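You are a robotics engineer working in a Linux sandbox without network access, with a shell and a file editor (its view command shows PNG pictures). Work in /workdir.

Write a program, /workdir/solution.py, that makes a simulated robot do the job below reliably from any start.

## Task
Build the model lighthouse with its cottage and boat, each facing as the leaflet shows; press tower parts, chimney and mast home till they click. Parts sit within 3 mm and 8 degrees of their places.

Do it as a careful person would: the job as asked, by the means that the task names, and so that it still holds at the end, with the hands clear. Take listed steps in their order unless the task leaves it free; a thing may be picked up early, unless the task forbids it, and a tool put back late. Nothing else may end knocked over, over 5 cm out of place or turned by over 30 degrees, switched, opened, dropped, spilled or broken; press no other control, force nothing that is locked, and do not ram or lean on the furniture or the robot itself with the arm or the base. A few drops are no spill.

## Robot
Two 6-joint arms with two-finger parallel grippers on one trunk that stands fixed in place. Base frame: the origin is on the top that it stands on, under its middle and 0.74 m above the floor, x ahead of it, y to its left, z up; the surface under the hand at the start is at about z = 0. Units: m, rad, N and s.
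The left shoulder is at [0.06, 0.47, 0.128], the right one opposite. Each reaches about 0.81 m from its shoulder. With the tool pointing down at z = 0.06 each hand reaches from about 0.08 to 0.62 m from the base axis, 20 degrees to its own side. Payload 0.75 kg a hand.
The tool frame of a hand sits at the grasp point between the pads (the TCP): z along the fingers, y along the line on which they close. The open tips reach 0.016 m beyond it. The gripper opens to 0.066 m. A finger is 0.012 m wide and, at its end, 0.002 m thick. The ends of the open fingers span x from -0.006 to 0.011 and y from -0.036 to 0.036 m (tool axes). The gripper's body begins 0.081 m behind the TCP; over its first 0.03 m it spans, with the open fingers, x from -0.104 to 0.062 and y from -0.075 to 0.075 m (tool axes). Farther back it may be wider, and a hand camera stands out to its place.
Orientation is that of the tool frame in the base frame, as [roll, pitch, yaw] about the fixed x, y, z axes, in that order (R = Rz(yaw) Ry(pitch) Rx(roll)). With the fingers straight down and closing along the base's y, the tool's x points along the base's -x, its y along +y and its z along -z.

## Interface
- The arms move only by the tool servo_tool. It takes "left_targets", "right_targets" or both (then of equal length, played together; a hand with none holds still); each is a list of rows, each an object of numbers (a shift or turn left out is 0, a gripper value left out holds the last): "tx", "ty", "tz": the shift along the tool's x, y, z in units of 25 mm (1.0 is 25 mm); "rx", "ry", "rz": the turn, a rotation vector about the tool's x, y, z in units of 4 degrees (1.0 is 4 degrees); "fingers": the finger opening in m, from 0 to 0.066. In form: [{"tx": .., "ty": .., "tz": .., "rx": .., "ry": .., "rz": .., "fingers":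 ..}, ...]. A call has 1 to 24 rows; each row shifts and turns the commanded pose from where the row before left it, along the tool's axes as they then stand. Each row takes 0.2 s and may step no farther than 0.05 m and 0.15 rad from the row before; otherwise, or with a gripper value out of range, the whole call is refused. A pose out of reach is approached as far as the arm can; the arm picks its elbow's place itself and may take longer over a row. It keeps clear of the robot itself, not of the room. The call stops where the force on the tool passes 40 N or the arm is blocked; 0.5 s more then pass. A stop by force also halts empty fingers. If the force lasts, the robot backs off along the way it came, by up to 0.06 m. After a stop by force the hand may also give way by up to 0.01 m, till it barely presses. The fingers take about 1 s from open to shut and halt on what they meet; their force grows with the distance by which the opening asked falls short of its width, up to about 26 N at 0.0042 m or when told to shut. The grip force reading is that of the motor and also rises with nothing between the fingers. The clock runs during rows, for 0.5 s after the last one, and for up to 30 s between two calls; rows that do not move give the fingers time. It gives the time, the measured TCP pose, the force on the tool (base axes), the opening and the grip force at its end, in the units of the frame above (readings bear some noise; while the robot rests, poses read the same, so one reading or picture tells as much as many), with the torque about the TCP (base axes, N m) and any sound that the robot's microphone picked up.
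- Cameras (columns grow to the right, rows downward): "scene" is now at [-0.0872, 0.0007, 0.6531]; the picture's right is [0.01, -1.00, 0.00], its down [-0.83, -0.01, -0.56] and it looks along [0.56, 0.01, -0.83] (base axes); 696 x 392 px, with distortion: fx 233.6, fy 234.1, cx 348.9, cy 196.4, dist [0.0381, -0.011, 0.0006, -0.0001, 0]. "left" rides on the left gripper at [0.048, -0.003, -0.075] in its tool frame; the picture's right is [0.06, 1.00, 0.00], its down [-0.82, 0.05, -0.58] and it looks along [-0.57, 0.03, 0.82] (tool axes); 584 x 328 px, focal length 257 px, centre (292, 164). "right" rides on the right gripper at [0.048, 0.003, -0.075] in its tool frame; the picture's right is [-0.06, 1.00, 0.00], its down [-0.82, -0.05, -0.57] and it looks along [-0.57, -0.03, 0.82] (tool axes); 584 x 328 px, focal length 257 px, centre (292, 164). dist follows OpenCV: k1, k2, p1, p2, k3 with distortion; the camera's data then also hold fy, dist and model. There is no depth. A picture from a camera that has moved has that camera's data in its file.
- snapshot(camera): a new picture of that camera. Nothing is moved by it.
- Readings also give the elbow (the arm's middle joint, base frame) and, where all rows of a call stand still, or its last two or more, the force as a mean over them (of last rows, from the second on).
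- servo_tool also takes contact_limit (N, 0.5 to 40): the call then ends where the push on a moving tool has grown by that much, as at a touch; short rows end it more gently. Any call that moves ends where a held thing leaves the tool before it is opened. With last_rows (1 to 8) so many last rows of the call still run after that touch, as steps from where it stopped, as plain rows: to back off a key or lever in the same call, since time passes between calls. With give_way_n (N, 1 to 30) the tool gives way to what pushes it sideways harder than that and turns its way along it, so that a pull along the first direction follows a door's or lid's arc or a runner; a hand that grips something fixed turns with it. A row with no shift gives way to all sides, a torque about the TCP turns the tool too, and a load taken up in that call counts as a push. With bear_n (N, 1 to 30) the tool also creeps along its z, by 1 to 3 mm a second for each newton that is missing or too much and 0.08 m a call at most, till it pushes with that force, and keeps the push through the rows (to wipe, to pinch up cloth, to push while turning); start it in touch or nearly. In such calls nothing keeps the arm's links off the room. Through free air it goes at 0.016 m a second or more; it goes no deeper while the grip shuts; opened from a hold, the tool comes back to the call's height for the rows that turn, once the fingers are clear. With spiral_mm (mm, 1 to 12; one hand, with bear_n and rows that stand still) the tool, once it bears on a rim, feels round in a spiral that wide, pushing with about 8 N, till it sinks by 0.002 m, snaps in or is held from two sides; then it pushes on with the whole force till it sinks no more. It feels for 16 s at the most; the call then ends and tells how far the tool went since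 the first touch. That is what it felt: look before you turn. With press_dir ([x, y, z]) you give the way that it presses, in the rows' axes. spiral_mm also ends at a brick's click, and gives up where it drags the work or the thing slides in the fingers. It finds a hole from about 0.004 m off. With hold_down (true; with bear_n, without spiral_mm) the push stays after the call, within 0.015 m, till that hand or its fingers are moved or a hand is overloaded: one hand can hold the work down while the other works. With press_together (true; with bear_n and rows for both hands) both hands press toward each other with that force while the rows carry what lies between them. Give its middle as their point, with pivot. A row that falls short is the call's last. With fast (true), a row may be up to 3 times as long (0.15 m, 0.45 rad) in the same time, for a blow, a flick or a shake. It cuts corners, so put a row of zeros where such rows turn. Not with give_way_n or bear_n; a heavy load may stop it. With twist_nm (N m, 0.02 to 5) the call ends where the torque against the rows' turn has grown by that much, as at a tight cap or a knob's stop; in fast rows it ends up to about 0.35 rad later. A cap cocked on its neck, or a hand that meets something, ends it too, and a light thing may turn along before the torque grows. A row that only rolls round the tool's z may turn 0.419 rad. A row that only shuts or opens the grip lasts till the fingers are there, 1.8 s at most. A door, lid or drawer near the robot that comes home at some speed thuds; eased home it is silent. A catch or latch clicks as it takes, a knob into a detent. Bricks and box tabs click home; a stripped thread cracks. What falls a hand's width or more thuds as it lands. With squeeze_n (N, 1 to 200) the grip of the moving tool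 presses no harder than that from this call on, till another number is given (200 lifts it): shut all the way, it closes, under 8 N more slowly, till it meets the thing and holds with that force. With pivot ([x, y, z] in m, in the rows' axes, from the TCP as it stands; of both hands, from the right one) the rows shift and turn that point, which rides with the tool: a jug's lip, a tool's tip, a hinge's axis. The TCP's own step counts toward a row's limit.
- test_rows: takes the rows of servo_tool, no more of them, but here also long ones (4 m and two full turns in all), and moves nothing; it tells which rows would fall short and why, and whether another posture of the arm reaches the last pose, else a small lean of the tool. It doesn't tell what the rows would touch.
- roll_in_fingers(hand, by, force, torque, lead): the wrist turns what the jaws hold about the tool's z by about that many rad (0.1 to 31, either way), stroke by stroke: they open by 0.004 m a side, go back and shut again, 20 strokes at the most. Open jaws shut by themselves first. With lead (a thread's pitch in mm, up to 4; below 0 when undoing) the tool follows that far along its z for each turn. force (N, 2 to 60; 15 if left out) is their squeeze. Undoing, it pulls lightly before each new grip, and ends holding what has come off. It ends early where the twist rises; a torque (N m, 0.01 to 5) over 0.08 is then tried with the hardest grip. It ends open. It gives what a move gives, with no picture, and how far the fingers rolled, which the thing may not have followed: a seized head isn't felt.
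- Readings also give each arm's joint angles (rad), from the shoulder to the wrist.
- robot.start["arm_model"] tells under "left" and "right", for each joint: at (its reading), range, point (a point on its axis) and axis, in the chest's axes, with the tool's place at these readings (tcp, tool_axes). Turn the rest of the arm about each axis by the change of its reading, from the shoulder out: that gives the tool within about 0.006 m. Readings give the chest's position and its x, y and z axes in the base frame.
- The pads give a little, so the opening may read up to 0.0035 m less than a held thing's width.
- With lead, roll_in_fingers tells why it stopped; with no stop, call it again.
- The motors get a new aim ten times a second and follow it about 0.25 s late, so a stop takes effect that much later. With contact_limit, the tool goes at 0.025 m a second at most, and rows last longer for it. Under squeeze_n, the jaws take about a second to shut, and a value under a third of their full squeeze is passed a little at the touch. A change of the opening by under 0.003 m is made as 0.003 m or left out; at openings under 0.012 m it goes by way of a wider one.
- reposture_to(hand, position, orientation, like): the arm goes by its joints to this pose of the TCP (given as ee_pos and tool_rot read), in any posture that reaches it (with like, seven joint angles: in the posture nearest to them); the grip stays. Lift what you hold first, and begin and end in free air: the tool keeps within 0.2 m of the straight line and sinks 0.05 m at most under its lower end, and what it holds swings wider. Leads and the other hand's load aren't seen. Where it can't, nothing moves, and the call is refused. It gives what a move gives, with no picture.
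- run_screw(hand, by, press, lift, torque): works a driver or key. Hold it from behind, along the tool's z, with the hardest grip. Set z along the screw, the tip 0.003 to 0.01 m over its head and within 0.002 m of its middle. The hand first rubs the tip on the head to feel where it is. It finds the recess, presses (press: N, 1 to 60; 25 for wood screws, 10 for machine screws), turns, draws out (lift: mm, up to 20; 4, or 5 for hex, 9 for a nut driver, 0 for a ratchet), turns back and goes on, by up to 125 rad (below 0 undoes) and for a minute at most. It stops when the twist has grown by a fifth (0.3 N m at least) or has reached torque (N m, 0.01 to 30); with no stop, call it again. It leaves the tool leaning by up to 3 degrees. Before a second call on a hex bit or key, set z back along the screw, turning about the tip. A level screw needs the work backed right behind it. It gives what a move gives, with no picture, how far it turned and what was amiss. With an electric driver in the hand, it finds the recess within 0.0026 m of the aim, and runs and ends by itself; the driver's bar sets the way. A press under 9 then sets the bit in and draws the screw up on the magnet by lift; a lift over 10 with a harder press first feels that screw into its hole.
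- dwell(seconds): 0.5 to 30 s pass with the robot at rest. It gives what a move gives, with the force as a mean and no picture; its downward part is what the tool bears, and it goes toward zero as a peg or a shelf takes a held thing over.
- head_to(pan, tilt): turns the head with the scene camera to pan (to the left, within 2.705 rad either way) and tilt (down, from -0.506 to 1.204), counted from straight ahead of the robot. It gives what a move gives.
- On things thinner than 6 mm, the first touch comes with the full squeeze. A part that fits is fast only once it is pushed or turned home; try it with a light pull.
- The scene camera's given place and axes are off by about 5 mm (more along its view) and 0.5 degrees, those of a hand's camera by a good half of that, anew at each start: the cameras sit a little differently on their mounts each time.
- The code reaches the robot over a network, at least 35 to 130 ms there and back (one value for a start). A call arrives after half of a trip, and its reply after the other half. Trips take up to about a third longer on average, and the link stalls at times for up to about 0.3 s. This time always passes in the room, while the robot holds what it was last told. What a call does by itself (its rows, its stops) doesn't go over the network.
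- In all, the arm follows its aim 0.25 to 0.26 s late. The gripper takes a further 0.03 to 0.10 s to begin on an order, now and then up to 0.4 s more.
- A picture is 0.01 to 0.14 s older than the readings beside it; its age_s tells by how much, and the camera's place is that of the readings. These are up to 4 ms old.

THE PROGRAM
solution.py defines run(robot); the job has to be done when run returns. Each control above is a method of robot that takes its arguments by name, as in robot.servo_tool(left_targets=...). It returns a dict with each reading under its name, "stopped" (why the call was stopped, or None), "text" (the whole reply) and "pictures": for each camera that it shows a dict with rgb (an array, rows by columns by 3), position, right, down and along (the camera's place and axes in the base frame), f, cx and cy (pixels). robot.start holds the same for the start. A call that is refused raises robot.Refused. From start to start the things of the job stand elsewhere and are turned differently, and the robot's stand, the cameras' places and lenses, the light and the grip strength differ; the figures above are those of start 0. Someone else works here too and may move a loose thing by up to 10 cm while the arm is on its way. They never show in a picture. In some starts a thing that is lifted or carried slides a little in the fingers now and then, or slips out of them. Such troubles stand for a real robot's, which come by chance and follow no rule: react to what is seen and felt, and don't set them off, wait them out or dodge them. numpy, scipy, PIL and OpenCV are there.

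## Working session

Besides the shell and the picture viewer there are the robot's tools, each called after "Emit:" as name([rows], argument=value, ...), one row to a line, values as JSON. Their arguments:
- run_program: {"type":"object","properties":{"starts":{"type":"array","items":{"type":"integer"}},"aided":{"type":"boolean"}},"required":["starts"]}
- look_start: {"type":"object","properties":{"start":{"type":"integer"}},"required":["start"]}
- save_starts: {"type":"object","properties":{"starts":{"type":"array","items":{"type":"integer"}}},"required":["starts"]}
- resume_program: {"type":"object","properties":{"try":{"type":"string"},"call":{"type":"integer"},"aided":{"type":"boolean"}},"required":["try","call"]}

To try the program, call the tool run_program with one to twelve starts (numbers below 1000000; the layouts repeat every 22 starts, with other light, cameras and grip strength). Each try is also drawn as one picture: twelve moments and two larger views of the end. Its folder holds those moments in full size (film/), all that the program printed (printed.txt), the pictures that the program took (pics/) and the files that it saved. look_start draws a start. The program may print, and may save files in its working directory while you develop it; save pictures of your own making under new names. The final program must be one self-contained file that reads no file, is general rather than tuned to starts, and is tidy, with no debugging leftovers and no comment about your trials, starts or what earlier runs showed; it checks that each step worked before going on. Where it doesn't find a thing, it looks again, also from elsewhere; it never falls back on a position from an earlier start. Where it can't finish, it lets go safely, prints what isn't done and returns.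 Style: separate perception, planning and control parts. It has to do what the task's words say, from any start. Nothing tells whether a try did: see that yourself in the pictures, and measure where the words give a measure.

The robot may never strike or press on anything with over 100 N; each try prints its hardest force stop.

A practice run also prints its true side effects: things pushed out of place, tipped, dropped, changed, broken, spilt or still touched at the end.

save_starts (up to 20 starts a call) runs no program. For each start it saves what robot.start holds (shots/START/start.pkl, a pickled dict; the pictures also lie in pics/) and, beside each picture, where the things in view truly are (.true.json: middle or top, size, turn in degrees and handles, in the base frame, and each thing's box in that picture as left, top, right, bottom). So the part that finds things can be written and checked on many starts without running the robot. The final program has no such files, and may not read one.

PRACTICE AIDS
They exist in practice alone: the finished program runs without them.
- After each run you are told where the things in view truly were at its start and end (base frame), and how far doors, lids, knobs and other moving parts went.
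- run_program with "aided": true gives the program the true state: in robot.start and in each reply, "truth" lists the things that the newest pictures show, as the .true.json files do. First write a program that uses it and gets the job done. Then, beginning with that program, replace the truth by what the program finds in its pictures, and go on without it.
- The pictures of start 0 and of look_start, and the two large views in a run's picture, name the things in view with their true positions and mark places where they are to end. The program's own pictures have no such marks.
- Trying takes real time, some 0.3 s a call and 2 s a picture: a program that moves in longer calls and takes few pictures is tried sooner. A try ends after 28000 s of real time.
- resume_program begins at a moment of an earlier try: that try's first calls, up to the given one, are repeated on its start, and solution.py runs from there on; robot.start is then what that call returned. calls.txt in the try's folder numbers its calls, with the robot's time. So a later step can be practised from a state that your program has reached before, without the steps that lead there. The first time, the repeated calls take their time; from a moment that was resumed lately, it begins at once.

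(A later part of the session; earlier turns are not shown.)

```bash
cd /workdir && cat src/55_world.py src/64_holds.py
```

```text
# ======================================================================================
# Perception: the world
# ======================================================================================

def reading(reply, side):
    return frame(reply[side + "_ee_pos"], Rotation.from_euler("xyz", reply[side + "_tool_rot"]).as_matrix())


def joints_in(reply, side):
    """The joint angles; the pose is read more finely than the joints are."""
    coarse, fine = np.delete(reply[side + "_joint angles"], 2), backward(side, reading(reply, side))
    return fine if np.abs(fine - coarse).max() < 0.03 else coarse


@dataclass(eq=False)
class Shot:
    """A hand camera's picture with the state of its arm."""
    view: View
    side: str
    joints: np.ndarray
    qualities: dict = field(default_factory=dict)    # of the fit of each thing
    absent: list = field(default_factory=list)       # the things that should show plainly, but don't

    def sight(self, target):
        return unit(target - self.view.pose[:3, 3])


class Ground:
    """A map of the table: how far each place is from its edge, and from clutter that lies on it."""

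    CELL, CLUTTER_TOP = 0.005, 0.15

    def __init__(self):
        self.low = WORKSPACE[0] - WORKSPACE[1] - 0.2
        self.shape = np.rint(2 * (WORKSPACE[1] + 0.2) / self.CELL).astype(int)
        self.inland, self.room = np.ones(self.shape), np.ones(self.shape)

    def survey(self, view, things, middle):
        """Maps the table that has these things on it and reaches to the middle."""
        places = np.pad(np.moveaxis(np.indices(self.shape), 0, -1) * self.CELL + self.low, ((0, 0), (0, 0), (0, 1)))
        pixels = view.pixels(places)
        seen = view.lookup(view.usable, pixels)
        known = seen & view.lookup(view.cover([apply(thing.placed(), thing.kind.mesh.hull) for thing in things], 2), pixels)
        tones = view.lookup(view.tones(), pixels) - PALETTE["table"][:3]
        bare = opened(seen & (norm(tones / (0.12, 0.16, 1)) < 1), 3)
        regions = cv2.connectedComponents((bare | known).astype("u1"))[1]
        low = view.lookup(view.cover([apply(thing.placed(), thing.kind.mesh.hull) for thing in things if thing.kind.mesh.high[2] < 0.02]), pixels)
        cells = np.argwhere((regions == regions[self.cells(middle[None])]) & (bare | low))
        table = cv2.fillConvexPoly(np.zeros(self.shape, "u1"), cv2.convexHull(cells[:, ::-1].astype("i4")), 1)
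        self.inland = cv2.distanceTransform(table, cv2.DIST_L2, 5) * self.CELL
        own = (np.min([norm(places - SHOULDER[side]) for side in SIDES], 0) < 0.24) | (places[..., 0] < 0.15)
        clutter = opened((self.inland > 0) & seen & ~bare & ~known & ~own, 13)
        clutter |= np.abs(places[..., 1]) > WORKSPACE[1, 1] + 0.12
        self.room = np.minimum(cv2.distanceTransform((~clutter).astype("u1"), cv2.DIST_L2, 5) * self.CELL, 1)

    def cells(self, points):
        return tuple(np.clip(np.rint((points[:, :2] - self.low) / self.CELL).astype(int), 0, self.shape - 1).T)

    def distance(self, points):
        """How far points are from the table and the clutter on it."""
        return np.minimum(points[:, 2], np.hypot(self.room[self.cells(points)], np.maximum(points[:, 2] - self.CLUTTER_TOP, 0)))

    def firm(self, points, margin):
        return self.inland[self.cells(points)] > margin


def opened(mask, width):
    """The parts of a mask that are at least so many cells wide."""
    return cv2.morphologyEx(mask.astype("u1"), cv2.MORPH_OPEN, cv2.getStructuringElement(cv2.MORPH_ELLIPSE, (width, width))) > 0


class World:
    """What is known about the things on the table, the arms and their cameras."""

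    def __init__(self, start):
        self.belief, self.things, self.ground = Belief(), {}, Ground()
        self.tools = {side: Tool(self.belief, side, joints_in(start, side)) for side in SIDES}
        self.openings = {side: start[side + "_opening"] for side in SIDES}
        self.clicks = 0        # the joints that have snapped home and not popped out
        self.pops = 0          # the joints that have popped out since all were last shut
        self.mounts = {side: inverse(reading(start, side)) @ View(start["pictures"][side]).pose for side in SIDES}
        self.cameras = {side: Node(self.belief, self.mounts[side], MOUNT_DOUBT, self.tools[side]) for side in SIDES}

    def put(self, name, kind, pose, covariance, beside=None):
        """Enters a thing, or gives a known one a fresh place. The covariance may be relative to another node."""
        if name not in self.things:
            self.things[name] = Thing(self.belief, name, kind, pose, covariance)
        thing = self.things[name]
        thing.pose, thing.parent, thing.lost = pose if beside is None else inverse(beside.placed()) @ pose, beside, False
        self.belief.reset(thing.slots, np.zeros((6, 6)))
        self.belief.attach(thing, None, covariance)
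        return thing

    def loosen(self, thing, noise):
        """Allows for a thing having shifted by so much (base frame)."""
        self.belief.attach(thing, thing.parent, noise)

    def hear(self, reply):
        sounds = reply.get("heard") or ""
        self.clicks += sounds.count("snap") - sounds.count("pop")
        self.pops += sounds.count("pop")
        return reply

    def fitted(self):
        return [self.things[kind.name] for kind in PARTS if kind.name in self.things and self.things[kind.name].home]

    def undone(self, *more):
        """How many joints of the fitted pieces, and of any more, have yet to click."""
        return sum(thing.kind.clicks for thing in {*more, *self.fitted()}) - self.clicks

    def clicked(self, thing):
        return thing.kind.clicks and self.undone(thing) <= 0

    def present(self):
        return [thing for thing in self.things.values() if thing.known()]

    def knows(self, name):
        return name in self.things and self.things[name].known()

    def held(self, side):
        return [thing for thing in self.present() if thing.parent is self.tools[side]]

    def covered(self, thing):
        return any(other.parent is thing for other in self.present())

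    def near(self, place, reach):
        """The things within reach of a place, nearest first."""
        distances = {thing: norm(thing.middle() - place) - thing.kind.mesh.radius for thing in self.present()}
        return sorted((thing for thing in distances if distances[thing] < reach), key=distances.get)

    def seat(self, kind):
        """Where a piece belongs."""
        return self.things[kind.on].placed() @ frame(np.array(kind.seat) * MM)

    def own_seat(self, thing):
        """Of the poses in which a piece sits in its place, the one nearest to how it is turned now."""
        kind = thing.kind
        seats = self.seat(kind) @ frame(rotation=turn(2, np.arange(0, 360, 1 if kind.round else 360 / kind.fold) * DEG))
        if kind.reversible:
            seats = np.r_[seats, seats @ frame(2 * kind.mesh.middle, turn(1, np.pi))]
        return seats[(seats[:, :3, :3] * thing.placed()[:3, :3]).sum((1, 2)).argmax()]

    def misfit(self, thing):
        """How far the lower end of a piece is from its place, and how far the piece is tilted and turned."""
        place, seat = self.seat(thing.kind)[:3, 3], self.own_seat(thing)
        return np.r_[apply(thing.placed() @ inverse(seat), place) - place, difference(thing.placed(), seat)[3:]]

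    def sits(self, thing, height=2.6 * MM):
        """Whether a piece is on its peg, no more than so high over its place."""
        miss = self.misfit(thing)
        return norm(miss[:2]) < 2.8 * MM and miss[2] < height and norm(miss[3:5]) < 6 * DEG and abs(miss[5]) < 7.5 * DEG

    def on_peg(self, thing):
        return self.sits(thing, (thing.kind.depth - 2) * MM)

    def reseat(self, thing, height, covariance):
        """Supposes a piece to be at a height over its place."""
        support = self.things[thing.kind.on]
        thing.pose, thing.parent = inverse(support.placed()) @ shifted(self.own_seat(thing), UP * height), support
        thing.lost = False
        self.belief.reset(thing.slots, covariance)

    def floor(self, points):
        """The height of the table, tray or island under points."""
        heights = np.zeros(len(points))
        for thing in self.present():
            for pose, half, _ in thing.kind.solids if thing.kind.name in ("tray", "island") else ():
                inside = (np.abs(apply(inverse(thing.placed() @ pose), points)[:, :2]) < half[:2]).all(1)
                heights = np.maximum(heights, (pose[2, 3] + half[2]) * inside * (half[:2].min() > 0.02))
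        return heights

    def bodies(self, without=None):
        return [(thing.kind.mesh, thing.placed()) for thing in self.present() if thing is not without]

    def take(self, picture, side):
        """Makes a shot of a hand camera's picture, with the fingers masked."""
        view, tool = View(picture), self.tools[side]
        joints = backward(side, view.pose @ inverse(self.mounts[side]))
        if np.abs(joints - tool.joints).max() < 0.05:
            tool.note(joints)
        view.pose = self.cameras[side].placed()
        view.usable &= ~view.cover([apply(tool.placed(), cloud) for cloud in finger_hulls(self.openings[side])], 2)
        return Shot(view, side, tool.joints)

    def views(self, shots):
        """The views of shots, placed by what is now known about the arms."""
        for shot in shots:
            shot.view.pose = self.tools[shot.side].at(shot.joints) @ self.cameras[shot.side].pose
        return [shot.view for shot in shots]

    def match(self, view, camera, thing, slack=0):
        """Fits a thing in a view. Gives None if it is out of sight."""
        pose, matrix = self.belief.relative(thing, camera)
        bodies = [(thing.kind.mesh, pose)] + self.bodies(thing)
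        outline = view.outline(bodies)
        if outline is None or len(outline.points) * outline.gap < 30 or outline.share < 0.2:
            return None
        alike = 3 if thing.parent is camera.parent else 1    # the looks at a held piece share their errors
        prior = matrix @ self.belief.covariance @ matrix.T + alike * view.bias(thing.kind.mesh, pose, outline) + slack
        fit = register(view, bodies, prior, outline)
        if fit is None:
            return None
        colours = colour_match(view, [(thing.kind.mesh, fit.pose)] + bodies[1:])
        found = Match(matrix, prior, difference(fit.pose, pose), fit.information, fit.quality * min(colours / 0.45, 1),
                     outline.share)
        if surprise(found.step, prior) > 30:
            found.quality = 0.0
        return found

    def sight(self, shot, thing, slack=None):
        """Fits a thing in a shot and learns from it; slack is how far it may have been shifted since it was last seen.

        Gives the quality of the fit, or None if the thing is out of sight.
        """
        view, camera = shot.view, self.cameras[shot.side]
        view.pose = camera.placed()
        found = self.match(view, camera, thing)
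        if found is None:
            return None
        freer = None if slack is None else self.match(view, camera, thing, slack)
        if freer and freer.quality > max(found.quality - 0.03, GOOD_FIT) and surprise(freer.step, found.prior) > 14:
            self.loosen(thing, slack)
            found = self.match(view, camera, thing) or found
        if found.quality > GOOD_FIT:
            self.belief.absorb(found.matrix, found.prior, found.step, found.information)
            view.pose = camera.placed()
        shot.qualities[thing.name] = found.quality
        if found.quality < POOR_FIT and found.share > 0.45:
            shot.absent.append(thing)
        return found.quality


@dataclass
class Match:
    matrix: np.ndarray          # how the thing's pose, judged from the camera, depends on the state
    prior: np.ndarray
    step: np.ndarray            # from the expected pose to the one that fits
    information: np.ndarray
    quality: float
    share: float                # how much of the thing's edges is in sight


MOUNT_DOUBT = spread(1.6 * MM, 0.25 * DEG)
GOOD_FIT, POOR_FIT = 0.4, 0.25
# ======================================================================================
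# Planning: grasps and regrasps
# ======================================================================================

STIFFNESS = np.array([50, 370, 330, 40, 145, 40])   # of the joints, in N m / rad
PAD = np.array([2.5, 0, 16]) * MM                   # the middle of the fingers' ends in the tool frame
TIP_CORNERS = PAD + np.array([(-6, 0, 0), (6, 0, 0)]) * MM
CARRYING_LEAN, PRESSING_LEAN = 62 * DEG, 92 * DEG   # so far the fingers may lean from straight down
REGRASP = 4                                         # the cost of one more move


@dataclass(eq=False)
class Hold:
    """A way to grip a piece."""
    tool: np.ndarray        # in the piece's frame
    contact: np.ndarray     # likewise, midway between the pads
    width: float
    exact: bool             # the piece stays as it is when the fingers close
    cost: float


def level_from_above(upward, lean=CARRYING_LEAN):
    """Whether a tool points down enough and closes level; upward is the vertical in the tool's frame."""
    return (upward[..., 2] < -np.cos(lean)) & (np.abs(upward[..., 1]) < 0.14)


def hold_at(contact, rotation, bite, resting):
    """The tool's pose with a contact so far behind the fingertips, raised to keep them off the ground in all resting poses."""
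    tool = frame(contact - rotation @ (PAD - UP * bite), rotation)
    for rest in resting:
        if level_from_above(rest[2, :3] @ rotation):
            tool = shifted(tool, rest[2, :3] * max(2.2 * MM - apply(rest @ tool, TIP_CORNERS)[:, 2].min(), 0))
    return tool


@lru_cache
def exact_holds(kind):
    resting = [pose for rest in rests(kind) for pose in (spun(kind, rest) if abs(rest[2, 2]) < 0.97 else [rest])]
    return [Hold(hold_at(np.array(contact) * MM, rotation, bite * MM, resting), np.array(contact) * MM, width * MM, True, cost)
            for cost, grips in ((0, kind.grips), (2.5, kind.spare_grips)) for azimuth, width, contact, bite in grips
            for rotation in leaning(azimuth * DEG, np.arange(-180, 180, 5) * DEG)]


@lru_cache
def top_holds(kind):
    """Ways to press a piece with the lower corners of the fingertips on its top, in line with its axis."""
    width, contact = kind.top[0] * MM, UP * kind.top[1] * MM
    return [Hold(frame(contact - rotation @ TIP_CORNERS[int(lean > 0)], rotation), contact, width, True, 0)
            for azimuth, *_ in kind.grips for lean in np.r_[-60:-9:5, 10:61:5] for rotation in [leaning(azimuth * DEG, lean * DEG)]]


def pinches(kind, pose):
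    """Rough holds from all round, in the middle and at the near end, good enough to shift a piece on the ground."""
    pose, middle = spun(kind, pose)[0], np.array(kind.grips[0][2]) * MM
    rest, hull = shifted(pose, -UP * apply(pose, kind.mesh.hull)[:, 2].min()), kind.mesh.hull - middle
    holds = []
    for azimuth in np.arange(0, 360, 10) * DEG:
        ahead, across = turn(2, azimuth).T[:2] @ pose[:3, :3]
        width, near = 2 * np.abs(hull @ across).max(), (hull @ ahead).min() + 0.015
        for shift in ([0, near] if near < -0.005 else [0]) if width < WIDE_OPEN - 0.006 else []:
            contact = middle + shift * ahead
            holds += [Hold(hold_at(contact, rotation, 3 * MM, [rest]), contact, width, False, 1.5 - 60 * shift)
                      for rotation in pose[:3, :3].T @ leaning(azimuth, np.array([0, 20, 35, 42, 47, 50, 53, 56]) * DEG)]
    return holds


def opening_for(width, fitting=False):
    return min(width + (0.009 if fitting else 0.016), WIDE_OPEN)


def approach(kind, tool, fitting):
    """The shifts from a tool's pose at a piece to the station just over it, and to the one clear of it."""
    back = -tool[..., :3, 2]
    sideways = back[..., 2:] < np.cos(CARRYING_LEAN + 0.5 * DEG)
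    over = np.where(sideways, 0.03 * back, UP * ((kind.rise + 14) if fitting else 20) * MM)
    return over, over + np.where(sideways | fitting, 0.04 * back, 0.025 * back + 0.03 * UP)


def yielding(side, joints, force):
    """How far the joints give under a force that the fingertips exert."""
    matrix = jacobian(side, joints)
    torque = np.cross(forward(side, joints)[..., :3, :3] @ (PAD / 2), force)
    return ((matrix[..., :3, :] * force[:, None]).sum(-2) + (matrix[..., 3:, :] * torque[..., None]).sum(-2)) / STIFFNESS


def spun(kind, pose):
    """The poses of a piece that differ from this one only by its symmetry, as far as they suit a level grip."""
    if not kind.round:
        return pose @ frame(rotation=turn(2, np.arange(kind.fold) * 2 * np.pi / kind.fold))
    angles = np.arange(0, 360, 10) * DEG if abs(pose[2, 2]) > 0.97 else np.arctan2(pose[2, 1], pose[2, 0]) + np.array([0, np.pi])
    poses = pose @ frame(rotation=turn(2, angles))
    if kind.reversible and pose[2, 2] < 0.97:
        return np.r_[poses, poses @ frame(2 * kind.mesh.middle, turn(1, np.pi))]
    return poses


@dataclass
class Move:
    """One arm takes a piece from where it is and puts it elsewhere."""
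    thing: Thing
    side: str
    hold: Hold
    source: np.ndarray      # the poses of the piece; a round one is turned about its axis to suit the hold
    target: np.ndarray
    final: bool             # the target is its seat


class Station:
    """A place where a piece is picked up or put down, fitted or only pressed, with the cost for each arm and hold."""

    def __init__(self, world, thing, holds, pose, fitting=False, pressing=False):
        self.world, self.thing, self.holds, self.checked = world, thing, holds, False
        self.fitting, self.pressing = fitting, pressing
        self.poses = spun(thing.kind, pose)
        held, exact = np.array([hold.tool for hold in holds]), np.array([hold.exact for hold in holds])
        as_it_lies = (self.poses[:, 2, :3] @ spun(thing.kind, thing.placed())[0, 2, :3] > 0.99) & (not fitting)
        level = level_from_above(self.poses[:, 2, :3] @ held[:, :3, :3], PRESSING_LEAN if pressing else CARRYING_LEAN)
        self.hold, self.spin = np.nonzero(level & (exact[:, None] | as_it_lies))
        self.tools = self.poses[self.spin] @ held[self.hold]
        self.shifts = [0 * UP, *approach(thing.kind, self.tools, fitting)]
        self.joints = {side: np.array([world.tools[side].joints_for(shifted(self.tools, shift)) for shift in self.shifts])
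                       for side in SIDES}
        self.costs = {side: self.posture_costs(side) + np.array([hold.cost for hold in holds])[self.hold] for side in SIDES}

    def posture_costs(self, side):
        joints = self.joints[side]
        lean = np.arctan2(-self.tools[:, 2, 0], -self.tools[:, 2, 2])
        cost = strain(joints).max(0) + np.where(np.ptp(joints, axis=0).max(1) < 0.9, 0, np.inf)
        if self.pressing:
            cost += (lean / (50 * DEG)) ** 2 + 2 * (lean > CARRYING_LEAN)
        else:
            cost += ((lean - 22 * DEG) / ((30 if self.fitting else 50) * DEG)) ** 2
        if (self.fitting or self.pressing) and self.thing.kind.clicks:
            cost += (norm(yielding(side, joints[0], -20 * UP)) / 0.045) ** 2
        return np.where(np.isfinite(cost), cost, np.inf)

    def check(self, least=0.0):
        """Adds the cost of coming close to other things; gaps under the least aren't allowed."""
        room, widths = Room(self.world, without=[self.thing]), np.array([hold.width for hold in self.holds])[self.hold].round(3)
        for side in SIDES:
            for width in np.unique(widths[np.isfinite(self.costs[side])]):
                some = np.flatnonzero(np.isfinite(self.costs[side]) & (widths == width))
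                joints = self.joints[side][:, some]
                hand = np.vstack([hand_balls(opening_for(width, self.fitting)), hand_balls(width)[len(HAND_BALLS):]])
                balls = arm_balls(self.world.tools[side], np.r_[joints, [joints[1:].mean(0)]], hand)
                gaps = room.gaps(balls).min(0)
                wanted = 3 * MM + 0.35 * balls[0, ..., 3]
                lifted = carried(shifted(self.poses[self.spin[some]], self.shifts[2][some]), piece_balls(self.thing.kind))
                load = FAR if self.pressing else room.gaps(lifted).min(1)
                self.costs[side][some] += np.where((gaps.min(1) > least) & (load > 0), shortfall(gaps, wanted, wanted).sum(1)
                                                   + shortfall(load, 0.015, 0.015), np.inf)
        self.checked = True

    def table(self):
        """The least cost for each arm and hold."""
        table = np.full((2, len(self.holds)), np.inf)
        for row, side in zip(table, SIDES):
            np.minimum.at(row, self.hold, self.costs[side])
        return table.ravel()

    def pose_for(self, side, hold):
        return self.poses[self.spin[np.where(self.hold == hold, self.costs[side], np.inf).argmin()]]


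def free_spots(world, thing, count=14):
    """Level places on the table and the trays, spread over the arms' reach, where a piece can be put with room around it."""
    places, radius = ground_grid(0.01), thing.kind.mesh.radius
    reaches = np.array([norm((places - SHOULDER[side])[:, :2]) for side in SIDES])
    keep = world.ground.firm(places, radius + 0.04) & (reaches.min(0) > 0.33) & (reaches.min(0) < 0.7) & (places[:, 0] > 0.22)
    places, shared = places[keep], reaches.max(0)[keep] < 0.72
    places[:, 2] = world.floor(places)
    room = Room(world, without=[thing])
    ring = np.c_[turn(2, np.arange(12) * 30 * DEG)[:, 0] * (radius + 0.008), np.full(12, MM)]
    even = room.gaps(carried(frame(places + 0.008 * UP), np.r_[ring, ring * (0.5, 0.5, 1, 1)])).min(1) > 0.006
    even &= np.ptp(world.floor((places[:, None] + ring[:, :3]).reshape(-1, 3)).reshape(len(places), -1), axis=1) == 0
    even &= places[:, 2] < SEA_TOP * MM / 2
    places, shared = places[even], shared[even]
    space = room.gaps(carried(frame(places + 0.03 * UP), ring * (1.5, 1.5, 1, 0))).mean(1)
    spots, apart = [], np.full(len(places), 0.15)
    while len(spots) < count and len(places) and apart.max() > 0.02:
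        spots.append(places[(apart * (1 + shared) * space ** 2).argmax()])
        apart = np.minimum(apart, norm(places - spots[-1]))
    return spots


def spare_stations(world, thing, holds, resting, suitable=lambda spot: True):
    return [Station(world, thing, holds, shifted(pose, spot)) for spot in filter(suitable, free_spots(world, thing))
            for rest in resting for pose in orientations(thing.kind, rest, 30)]


def nearest_rest(kind, pose):
    """The resting pose that has the same side down as this pose."""
    return max(rests(kind), key=lambda rest: -abs(rest[2, 2] - pose[2, 2]) if kind.round else rest[2, :3] @ pose[2, :3])


def first_move(source, ways, goals, penalties=0):
    """The cost and the first move of the cheapest chain from the source, maybe by way of other stations, to one of the goals."""
    stations = [source, *ways, *goals]
    tables = np.array([station.table() for station in stations]) + penalties
    while True:
        to_go = np.where(np.arange(len(stations)) > len(ways), 0, np.inf)
        for _ in range(4):
            to_go = np.minimum(to_go, REGRASP + (tables + (tables + to_go[:, None]).min(0)).min(1))
        if np.isinf(to_go[0]):
            return np.inf, None
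        holds, chain, onward = [], [0], (tables + to_go[:, None]).min(0)
        while to_go[chain[-1]]:
            holds.append((tables[chain[-1]] + onward).argmin())
            chain.append((tables[:, holds[-1]] + to_go).argmin())
        unchecked = [index for index in chain if not stations[index].checked]
        if not unchecked:
            side, hold = divmod(holds[0], len(source.holds))
            side, target = SIDES[side], stations[chain[1]]
            return to_go[0], Move(source.thing, side, source.holds[hold], source.pose_for(side, hold),
                                  target.pose_for(side, hold), target.fitting)
        for index in unchecked:
            stations[index].check()
            tables[index] = stations[index].table() + penalties


def shunned(holds, failed):
    """Extra costs for the holds that are like those of moves that have failed."""
    axes = np.array([hold.tool[:3, 2] for hold in holds])
    costs = np.zeros((len(SIDES), len(holds)))
    for move in failed:
        costs[SIDES.index(move.side)] += 1.5 * (axes @ move.hold.tool[:3, 2] > 0.99)
    return costs.ravel()


def stable_rests(kind):
    """The resting poses in which a piece can be left; the beacon stands upright only in its holder."""
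    return rests(kind)[1:2] if kind.stand == "holder" else [
        rest for rest in rests(kind) if (np.abs(np.abs(rest[2, :3]).max() - 1) < 0.01 and not (kind.lathed and rest[2, 2] < -0.9))]


def move_to_seat(world, thing, failed):
    """The next move that brings a piece toward its seat: straight there, or to another place if no one hold does well.

    A piece whose facing matters is first stood up, so that it can be seen.
    """
    kind, pose, holds = thing.kind, thing.placed(), exact_holds(thing.kind)

    def goals():
        if kind.facings > 1 and not thing.upright() and not world.on_peg(thing):
            return spare_stations(world, thing, holds, rests(kind)[:1])
        return [Station(world, thing, holds, world.seat(kind), True)]

    cost, move = first_move(Station(world, thing, holds, pose), [], goals(), shunned(holds, failed))
    if cost < 2 * REGRASP + 3 or world.on_peg(thing):
        return move
    holds, resting = holds + pinches(kind, pose), stable_rests(kind)
    ways = spare_stations(world, thing, holds, resting[:1] if thing.upright() else resting)
    return first_move(Station(world, thing, holds, pose), ways, goals(), shunned(holds, failed))[1]


def move_aside(world, thing, place):
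    """A move that takes a piece well away from a place."""
    holds = exact_holds(thing.kind)
    goals = spare_stations(world, thing, holds, [nearest_rest(thing.kind, thing.placed())], lambda spot: norm(spot - place) > 0.24)
    return first_move(Station(world, thing, holds, thing.placed()), [], goals)[1]


def plan_move(world, thing, failed=()):
    """The next move for a piece; if it can't be reached, one that takes a loose piece out of the way."""
    move, place = move_to_seat(world, thing, failed), thing.middle()
    for other in world.near(place, 0.22):
        if move is None and other is not thing and other.kind.on and other.parent is None:
            other.lost = True
            helps = move_to_seat(world, thing, failed) is not None
            other.lost = False
            move = move_aside(world, other, place) if helps else None
    if move is None:
        raise Trouble(f"no arm can bring the {thing.name} to its place")
    return move


def plan_press(world, thing, holds, failed=()):
    """The best of these holds on a piece that is on its peg, or None."""
    station = Station(world, thing, holds, thing.placed(), pressing=True)
    station.check()
    costs = station.table() + shunned(holds, failed)
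    if np.isinf(costs.min()):
        return None
    side, hold = divmod(costs.argmin(), len(holds))
    pose = station.pose_for(SIDES[side], hold)
    return Move(thing, SIDES[side], holds[hold], pose, pose, True)


def plan_onward(world, move, seat):
    """The rest of a move, with the piece just as the fingers now have it: to its seat if wanted and possible, else to the ground."""
    thing, side = move.thing, move.side
    hold = Hold(inverse(thing.pose), move.hold.contact, move.hold.width, True, 0)
    for resting in [None] * seat + [stable_rests(thing.kind)[:1], rests(thing.kind), [thing.placed()]]:
        stations = [Station(world, thing, [hold], world.seat(thing.kind), True)] if resting is None else spare_stations(
            world, thing, [hold], [lying(thing.kind, -rest[2, :3]) for rest in resting])
        for station in stations:
            station.check(-3 * MM)
        best = min(stations, key=lambda station: station.costs[side].min(initial=np.inf), default=None)
        if best and np.isfinite(best.costs[side].min(initial=np.inf)):
            return Move(thing, side, hold, move.source, best.pose_for(side, 0), best.fitting)
    raise Trouble(f"there is no place to put the {thing.name} down")
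```

```bash
cd /workdir && cat src/70_arm.py src/80_scout.py
```

```text
# ======================================================================================
# Control: one arm
# ======================================================================================

ROW_SHIFT, ROW_TURN = 0.025, 4 * DEG
LAG_RISING = np.array([3, -8, 0, 8, 7, 8]) * 0.001    # by so much the command leads a joint whose angle grows
LAG_FALLING = np.array([-3, -31, -12, -8, -7, -8]) * 0.001
LAG_RESTING = (LAG_RISING + LAG_FALLING) / 2
SHOULDER_SLACK = (-0.024, -0.009)    # a shoulder whose command leads it by anything between these stays put


class Arm:
    """Moves one soft arm, keeping track of the pose that it has been told to take."""

    def __init__(self, robot, world, side):
        self.robot, self.world, self.side, self.tool = robot, world, side, world.tools[side]
        self.command = reading(robot.start, side)
        self.aim = self.tool.joints    # where the joints are meant to be
        self.reply = robot.start

    def digest(self, reply):
        for side in SIDES:
            self.world.tools[side].note(joints_in(reply, side))
            self.world.openings[side] = reply[side + "_opening"]
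        self.reply = self.world.hear(reply)
        if reply["stopped"]:
            self.command, self.aim = reading(reply, self.side), self.tool.joints
            raise Trouble(reply["stopped"])

    def send(self, commands, fingers=None):
        """Plays commanded joint angles as rows."""
        poses = [self.command]
        for pose in forward(self.side, np.array(commands)):
            last, step = poses[-1], difference(pose, poses[-1])
            count = int(max(norm(step[:3]) / 0.048, norm(step[3:]) / 0.145)) + 1
            poses += [nudge(last, step * share) for share in np.arange(1, count + 1) / count]
        for first in range(0, len(poses) - 1, 24):
            batch = poses[first:first + 25]
            steps = [difference(inverse(last) @ pose, np.eye(4)) / np.repeat([ROW_SHIFT, ROW_TURN], 3) for last, pose in zip(batch, batch[1:])]
            rows = [dict(zip(("tx", "ty", "tz", "rx", "ry", "rz"), step.tolist())) for step in steps]
            if fingers is not None:
                rows[0]["fingers"] = float(np.clip(fingers, 0, WIDE_OPEN))
            reply = self.robot.servo_tool(**{self.side + "_targets": rows})
            self.command = batch[-1]
            self.digest(reply)
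            if norm(difference(self.command, reading(reply, self.side)) / np.repeat([0.06, 0.4], 3)) > 1:
                self.command, self.aim = reading(reply, self.side), self.tool.joints
                self.sync(self.aim + LAG_RESTING)
                raise Trouble(f"the {self.side} arm is held back")

    def sync(self, command):
        """Sets the command outright by the robot's own joint move, as rows only ever add to it."""
        pose = forward(self.side, command)
        try:
            reply = self.robot.reposture_to(hand=self.side, position=pose[:3, 3].tolist(), like=np.insert(command, 2, 0).tolist(),
                                            orientation=Rotation.from_matrix(pose[:3, :3]).as_euler("xyz").tolist())
        except self.robot.Refused:
            return
        self.command = pose
        self.digest(reply)

    def commanded(self):
        joints = backward(self.side, self.command)
        return joints if np.abs(joints - self.tool.joints).max() < 0.6 else self.tool.joints

    def sweep(self, start, end, pace, eased=False):
        """Commands along the straight line between two sets of joint angles, at most a pace apart."""
        if not np.isfinite(end).all():
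            raise Trouble(f"the {self.side} arm can't reach so far")
        count = 1
        while True:
            shares = np.linspace(0, 1, count + 1)
            line = start + (end - start) * (shares - eased * np.sin(2 * np.pi * shares) / 9)[:, None]
            poses = forward(self.side, line)
            steps = np.array([difference(after, before) for before, after in zip(poses, poses[1:])])
            excess = max(norm(steps[:, :3]).max() / pace, norm(steps[:, 3:]).max() / min(6 * pace, 0.14))
            if excess <= 1:
                return list(line[1:])
            count = max(count + 1, int(count * excess))

    def follow(self, path, pace=0.04):
        """Moves through sets of joint angles, leading each joint by what its friction will hold back."""
        commands, start = [self.commanded()], self.tool.joints
        for end in path:
            lag = np.where(np.abs(end - start) < 0.002, commands[-1] - start, np.where(end > start, LAG_RISING, LAG_FALLING))
            commands += self.sweep(commands[-1], start + lag, 0.03)
            commands += self.sweep(start + lag, end + lag, pace, eased=True)
            start = end
        self.aim = start
        self.send(commands[1:])

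    def travel(self, goal):
        """Goes to these joint angles round whatever is in the way."""
        if not np.isfinite(goal).all():
            raise Trouble(f"the {self.side} arm can't reach so far")
        self.follow(plan_path(self.world, self.side, goal))
        self.sync(self.commanded())

    def creep(self, aim):
        """A short step that also makes up for most of the error left by the last."""
        command = self.commanded() + aim - self.aim + 0.6 * (self.aim - self.tool.joints)
        way = aim[1] - self.tool.joints[1]
        if abs(way) > 0.003:
            command[1] = max(command[1], aim[1] + SHOULDER_SLACK[1]) if way > 0 else min(command[1], aim[1] + SHOULDER_SLACK[0])
        self.aim = aim
        self.command_to(command)

    def command_to(self, command):
        self.send(self.sweep(self.commanded(), command, 0.005))

    def relax(self):
        """Stops pushing, and stays where it is."""
        self.aim = self.tool.joints
        self.command_to(self.aim + LAG_RESTING)

    def force(self):
        return norm(np.array(self.reply[self.side + "_contact_force"]))

    def error(self):
        """How far the fingertips are from where they are meant to be."""
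        return apply(self.tool.placed(), PAD / 2) - apply(self.tool.at(self.aim), PAD / 2)

    def grip(self, opening):
        self.send([self.commanded()] * 2, fingers=opening)

    def shoot(self):
        return self.world.take(self.world.hear(self.robot.snapshot(camera=self.side))["pictures"][self.side], self.side)


class Stroke:
    """Lowers and lifts the tool by the shoulder, whose lag tells the force, while the waist and the wrist steer it sideways."""

    STEERING = [0, 1, 3, 4]
    BREAKAWAY = 0.006    # beyond the lag at which the shoulder comes to rest

    def __init__(self, arm):
        self.arm, self.stay = arm, arm.commanded()

    def matrix(self):
        return jacobian(self.arm.side, self.arm.tool.joints)[:3]

    def landing(self, point, height):
        """Where the shoulder takes a point of the tool when it lowers it to a height."""
        way = self.matrix()[:, 1]
        return (point + way * (height - point[2]) / way[2])[:2]

    def steer(self, shift):
        self.stay[self.STEERING] += np.linalg.pinv(self.matrix()[:, self.STEERING]) @ shift

    def send(self, lag, brace=0):
        command = self.stay + brace
        command[1] = self.arm.tool.joints[1] + lag
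        self.arm.aim = self.arm.tool.joints
        self.arm.command_to(command)

    def push(self, force, borne):
        """Sinks by a little, or pushes with this force. The other joints are braced for the force that is borne."""
        per_newton = yielding(self.arm.side, self.arm.tool.joints, -UP)
        self.send(LAG_RISING[1] + self.BREAKAWAY + force * per_newton[1], borne * per_newton)

    def lift(self, effort):
        self.send(LAG_FALLING[1] - effort * self.BREAKAWAY)
# ======================================================================================
# Control: looking around
# ======================================================================================

HEAD_POSES = ((0, 0.9), (0.3, 0.75), (-0.3, 0.75), (0, 1.15), (0, 0.55))    # pan and tilt
SEARCH_PLACES = ((0.62, 0.25), (0.65, 0.05), (0.42, 0.3), (0.38, 0.05), (0.42, -0.3), (0.62, -0.3), (0.65, -0.1),
                 (0.5, 0.5), (0.25, 0.2), (0.25, -0.2), (0.5, -0.5))
STANDINGS = ((0.2, spread(1.5 * MM, 3 * DEG)), (1, spread(3 * MM, 7 * DEG)), (1, spread(6 * MM, 18 * DEG)))    # share of the peg's height, doubt
FACING_EVIDENCE = 150    # in pixels times log odds
PARKED = np.array([0.0, -0.25, 1.55, 0, 1.3, 0])


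def oblique_and_new(target, shots, slant=35 * DEG, fronts=np.zeros((1, 3))):
    """Rates lines of sight: best are those at a slant, well apart from the earlier shots' and against the fronts."""
    earlier = np.reshape([shot.sight(target) for shot in shots], (-1, 3))

    def merit(sights):
        apart = np.arccos(np.clip(sights @ earlier.T, -1, 1)).min(1, initial=1.2)
        return 3 * apart - ((np.arccos(-sights[:, 2]) - slant) / (18 * DEG)) ** 2 + 9 * np.maximum(-sights @ fronts.T, 0).mean(1)
    return merit


class Scout:
    """Takes the cameras where they are needed, and keeps the world up to date."""

    def __init__(self, robot, world, arms):
        self.robot, self.world, self.arms = robot, world, arms
        self.blanks = {kind: [] for kind in PARTS}    # places where a close look didn't find a part

    def park(self, side):
        if np.abs(self.arms[side].tool.joints - PARKED).max() > 0.15:
            self.arms[side].travel(PARKED)

    def call(self, side):
        """Gives an arm the table to itself."""
        if not self.world.held(OTHER[side]):
            self.park(OTHER[side])
        return self.arms[side]

    def overview(self, pan, tilt):
        self.world.hear(self.robot.head_to(pan=pan, tilt=tilt))
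        return View(self.world.hear(self.robot.snapshot(camera="scene"))["pictures"]["scene"])

    def spot(self, view, kind, names, allowed):
        """Looks for large things of one kind in a picture of the whole table."""
        world = self.world
        for guess in [] if all(map(world.knows, names)) else guess_places(world, [view], kind, [np.eye(4)], allowed, len(names) + 1):
            wanted = [name for name in names if not world.knows(name)]
            if wanted and guess.score > 0.38 and not any(clashes(guess, thing) for thing in world.present()):
                world.put(wanted[0], kind, guess.pose, resting_doubt(kind, guess.pose, 10 * MM, 1.5 * DEG))
        return all(map(world.knows, names))

    def survey_table(self):
        """Finds the leaflet's stand, gets the arms out of the picture, and finds the island, the trays and any clutter."""
        world = self.world
        for pose in HEAD_POSES:
            if world.knows("leaflet") or self.spot(self.overview(*pose), KINDS["leaflet"], ["leaflet"], lambda places: places[:, 0] < 0.45):
                break
        for side in SIDES:
            self.park(side)
        for pose in HEAD_POSES:
            view = self.overview(*pose)
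            if self.spot(view, KINDS["island"], ["island"], in_workspace):
                complete = self.spot(view, KINDS["tray"], ["first tray", "second tray"], lambda places: world.ground.firm(places, 0.05))
                world.ground.survey(view, world.present(), world.things["island"].middle())
                if complete:
                    return
        if not world.knows("island"):
            raise Trouble("the island isn't to be seen")

    def look(self, arm, things, shifted=()):
        """Takes a picture and fits things in it, in this order; shifted tells how far some may have been shifted."""
        shot = arm.shoot()
        for thing in dict.fromkeys(things):
            self.world.sight(shot, thing, dict(shifted).get(thing))
        return shot

    def visit(self, sides, target, distance, merit):
        """Takes a hand's camera to a view of a target; gives the arm, or None."""
        plan = plan_view(self.world, [side for side in sides if not self.world.held(side)], target, distance, merit)
        if plan is None:
            return None
        arm = self.call(plan[0])
        if self.world.openings[arm.side] < WIDE_OPEN - 0.004:
            arm.grip(WIDE_OPEN)
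        with suppress(Trouble):
            arm.travel(plan[1])
            return arm
        return None

    def survey_kit(self):
        """Looks at the island and the trays with both hands, which also shows where the hands truly are."""
        world, shots = self.world, []
        for side in SIDES:
            fixtures = [thing for thing in world.present() if thing.kind.name in ("island", "tray")]
            for thing in fixtures:
                if thing.kind.name == "island" or thing.placed()[1, 3] * SHOULDER[side][1] > 0:
                    target, earlier = thing.placed()[:3, 3], []
                    for _ in range(2):
                        arm = self.visit([side], target, 0.16 + 0.85 * thing.kind.mesh.radius, oblique_and_new(target, earlier))
                        if arm is not None:
                            earlier.append(self.look(arm, [thing] + [other for other in fixtures if other is not thing]))
                    shots += earlier
        return shots

    def landmarks(self, place, but=None):
        """The known things around a place by which a camera can tell where it is, the island first."""
        things = [thing for thing in self.world.near(place, 0.13) if thing is not but and thing.kind.name != "leaflet"]
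        return [self.world.things["island"]] + things[:7]

    def audit(self, shot):
        """Gives the things that matter which a shot should show, but doesn't. Loose ones are lost, fitted ones suspect."""
        gone = [thing for thing in shot.absent if thing.parent is None or (thing.home and not thing.kind.clicks)]
        for thing in gone:
            thing.lost, thing.suspect, thing.home = not thing.home, thing.home, False
        return [thing for thing in gone if thing.kind.on or thing.kind.large]

    def possible(self, kind, places):
        """Whether a part is worth looking for at these places."""
        blanks = np.reshape(self.blanks[kind], (-1, 1, 3))
        reach = np.min([norm((places - SHOULDER[side])[:, :2]) for side in SIDES], 0)
        return self.world.ground.firm(places, 0) & (reach > 0.22) & (norm((places - blanks)[..., :2]) > 0.02).all(0)

    def take_stock(self):
        """Finds all parts; those that aren't clear from afar get a closer look."""
        world = self.world
        for thing, score in identify(world, world.views(self.survey_kit()), first_rests, self.possible, (0.55, 0.4)).items():
            if score < 0.55:
                self.examine(thing)
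        self.search(first_rests)
        for thing in world.present():
            if thing.kind.stand and thing.upright():
                place = thing.placed()[:3, 3] * (1, 1, 0)
                world.put(thing.kind.stand, KINDS[thing.kind.stand], frame(place + UP * world.floor(place[None])), spread(MM, DEG), thing)

    def examine(self, thing):
        """Looks at a loose piece from close by till it is clear how it lies and faces, or that it isn't there."""
        world, kind, shots, fronts, place = self.world, thing.kind, [], np.zeros((1, 3)), thing.middle()
        for _ in range(5):
            arm = self.visit(SIDES, place, 0.15, oblique_and_new(place, shots, 40 * DEG, fronts))
            if arm is None:
                break
            shots.append(self.look(arm, self.landmarks(place, thing)))
            if len(shots) <= 2:
                score = recognise(world, world.views(shots), thing, place)
                if thing.lost or (len(shots) == 1 and (score < 0.6 or not thing.upright())):
                    continue
            elif thing.lost:
                break
            clear = True
            if kind.facings > 1 and thing.upright():
                poses, scores = facings(world, world.views(shots), thing)
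                likely = poses[scores > -FACING_EVIDENCE]
                thing.pose, fronts = poses[scores.argmax()], -likely[:, :3, 1]
                clear = (likely[:, :3, 0] @ thing.pose[:3, 0]).min() > np.cos(12 * DEG)
            if (world.sight(shots[-1], thing) or 0) > GOOD_FIT and clear:
                break
        thing.lost |= not shots
        thing.examined = not thing.lost
        if thing.lost:
            self.blanks[kind].append(place)

    def inspect(self, thing):
        """Looks from two sides how a piece stands at its place. It is lost if it isn't there."""
        world, shots, place = self.world, [], self.world.own_seat(thing)[:3, 3]
        if world.clicked(thing):
            return world.reseat(thing, 0, STANDINGS[0][1])
        thing.lost, thing.suspect, thing.home = True, False, False
        for _ in range(2):
            arm = self.visit(SIDES, place, 0.17, oblique_and_new(place, shots, 60 * DEG))
            if arm is None:
                break
            shots.append(self.look(arm, self.landmarks(place)))
            for height, doubt in STANDINGS if thing.lost else ():
                world.reseat(thing, height * thing.kind.depth * MM, doubt)
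                thing.lost = (world.sight(shots[-1], thing) or 0) < GOOD_FIT
                if not thing.lost:
                    break
            else:
                world.sight(shots[-1], thing) if thing.known() else None
        thing.examined = not thing.lost

    def accept(self, thing):
        """Enters that a piece sits in its place."""
        world, support = self.world, self.world.things[thing.kind.on]
        play = (0.15 * DEG, 0.15 * DEG, 1.5 * DEG) if thing.kind.clicks else (0.3 * DEG, 0.3 * DEG, 3 * DEG)
        world.belief.measure(thing, support, world.own_seat(thing), np.linalg.inv(spread(0.3 * MM, play)))
        thing.home, thing.suspect = True, False

    def review(self):
        """Looks again at the pieces that no click holds. Those that have left their places become suspect."""
        world = self.world
        for root in [kind for kind in PARTS if kind.on == "island" and not kind.clicks]:
            things = [thing for thing in world.fitted() if stack(thing.kind)[0] is root and not thing.kind.clicks]
            place = things[-1].middle()
            arm = self.visit(SIDES, place, 0.19, oblique_and_new(place, [], 50 * DEG))
            if arm is not None:
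                shot = self.look(arm, self.landmarks(place) + things, dict.fromkeys(things, STANDINGS[1][1]))
                for thing in things:
                    if thing in shot.absent or not world.sits(thing):
                        thing.home, thing.suspect = False, True

    def search(self, resting):
        """Looks for the missing parts: around the places where they were last seen, and then all over the table."""
        world, shots, lasts, visits = self.world, [], {}, Counter()
        places = [np.array([x, y, 0]) for x, y in SEARCH_PLACES]
        while places:
            missing = [kind for kind in PARTS if not world.knows(kind.name)]
            if not missing:
                return
            for kind in missing:
                if kind.name in world.things and not self.blanks[kind]:
                    lasts.setdefault(kind, world.things[kind.name].middle() * (1, 1, 0))
            kind = min(missing, key=lambda kind: visits[kind] + 3 * (kind not in lasts))
            places.sort(key=lambda place: norm(place - lasts.get(kind, place)))
            target = lasts[kind] if kind in lasts and visits[kind] < 3 else places.pop(0)
            visits[kind] += 1
            arm = self.visit(SIDES, target, 0.26, oblique_and_new(target, shots[-2:], 25 * DEG))
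            if arm is not None:
                shots.append(self.look(arm, self.landmarks(target)))
                self.audit(shots[-1])
                self.find_fixtures()
                thresholds = (0.5, 0.2) if len(shots) > 1 else (0.6,)
                for thing in identify(world, world.views(shots[-2:]), resting, self.possible, thresholds):
                    self.examine(thing)

    def find_fixtures(self):
        """Finds the island and the trays again if any of them has been moved."""
        moved = [thing for thing in self.world.things.values() if thing.lost and thing.kind.large]
        if moved:
            self.survey_table()
        for thing in moved:
            target, shots = thing.middle(), []
            for _ in range(2 * thing.known()):
                arm = self.visit(SIDES, target, 0.3, oblique_and_new(target, shots))
                if arm is not None:
                    shots.append(self.look(arm, [thing] + self.landmarks(target)))
            if not thing.known():
                del self.world.things[thing.name]

    def find_missing(self):
        self.find_fixtures()
        for _ in range(2):
            self.blanks = {kind: [] for kind in PARTS}
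            self.search(rests)
        for kind in PARTS:
            if not self.world.knows(kind.name):
                raise GiveUp(f"the {kind.name} isn't to be found")
```

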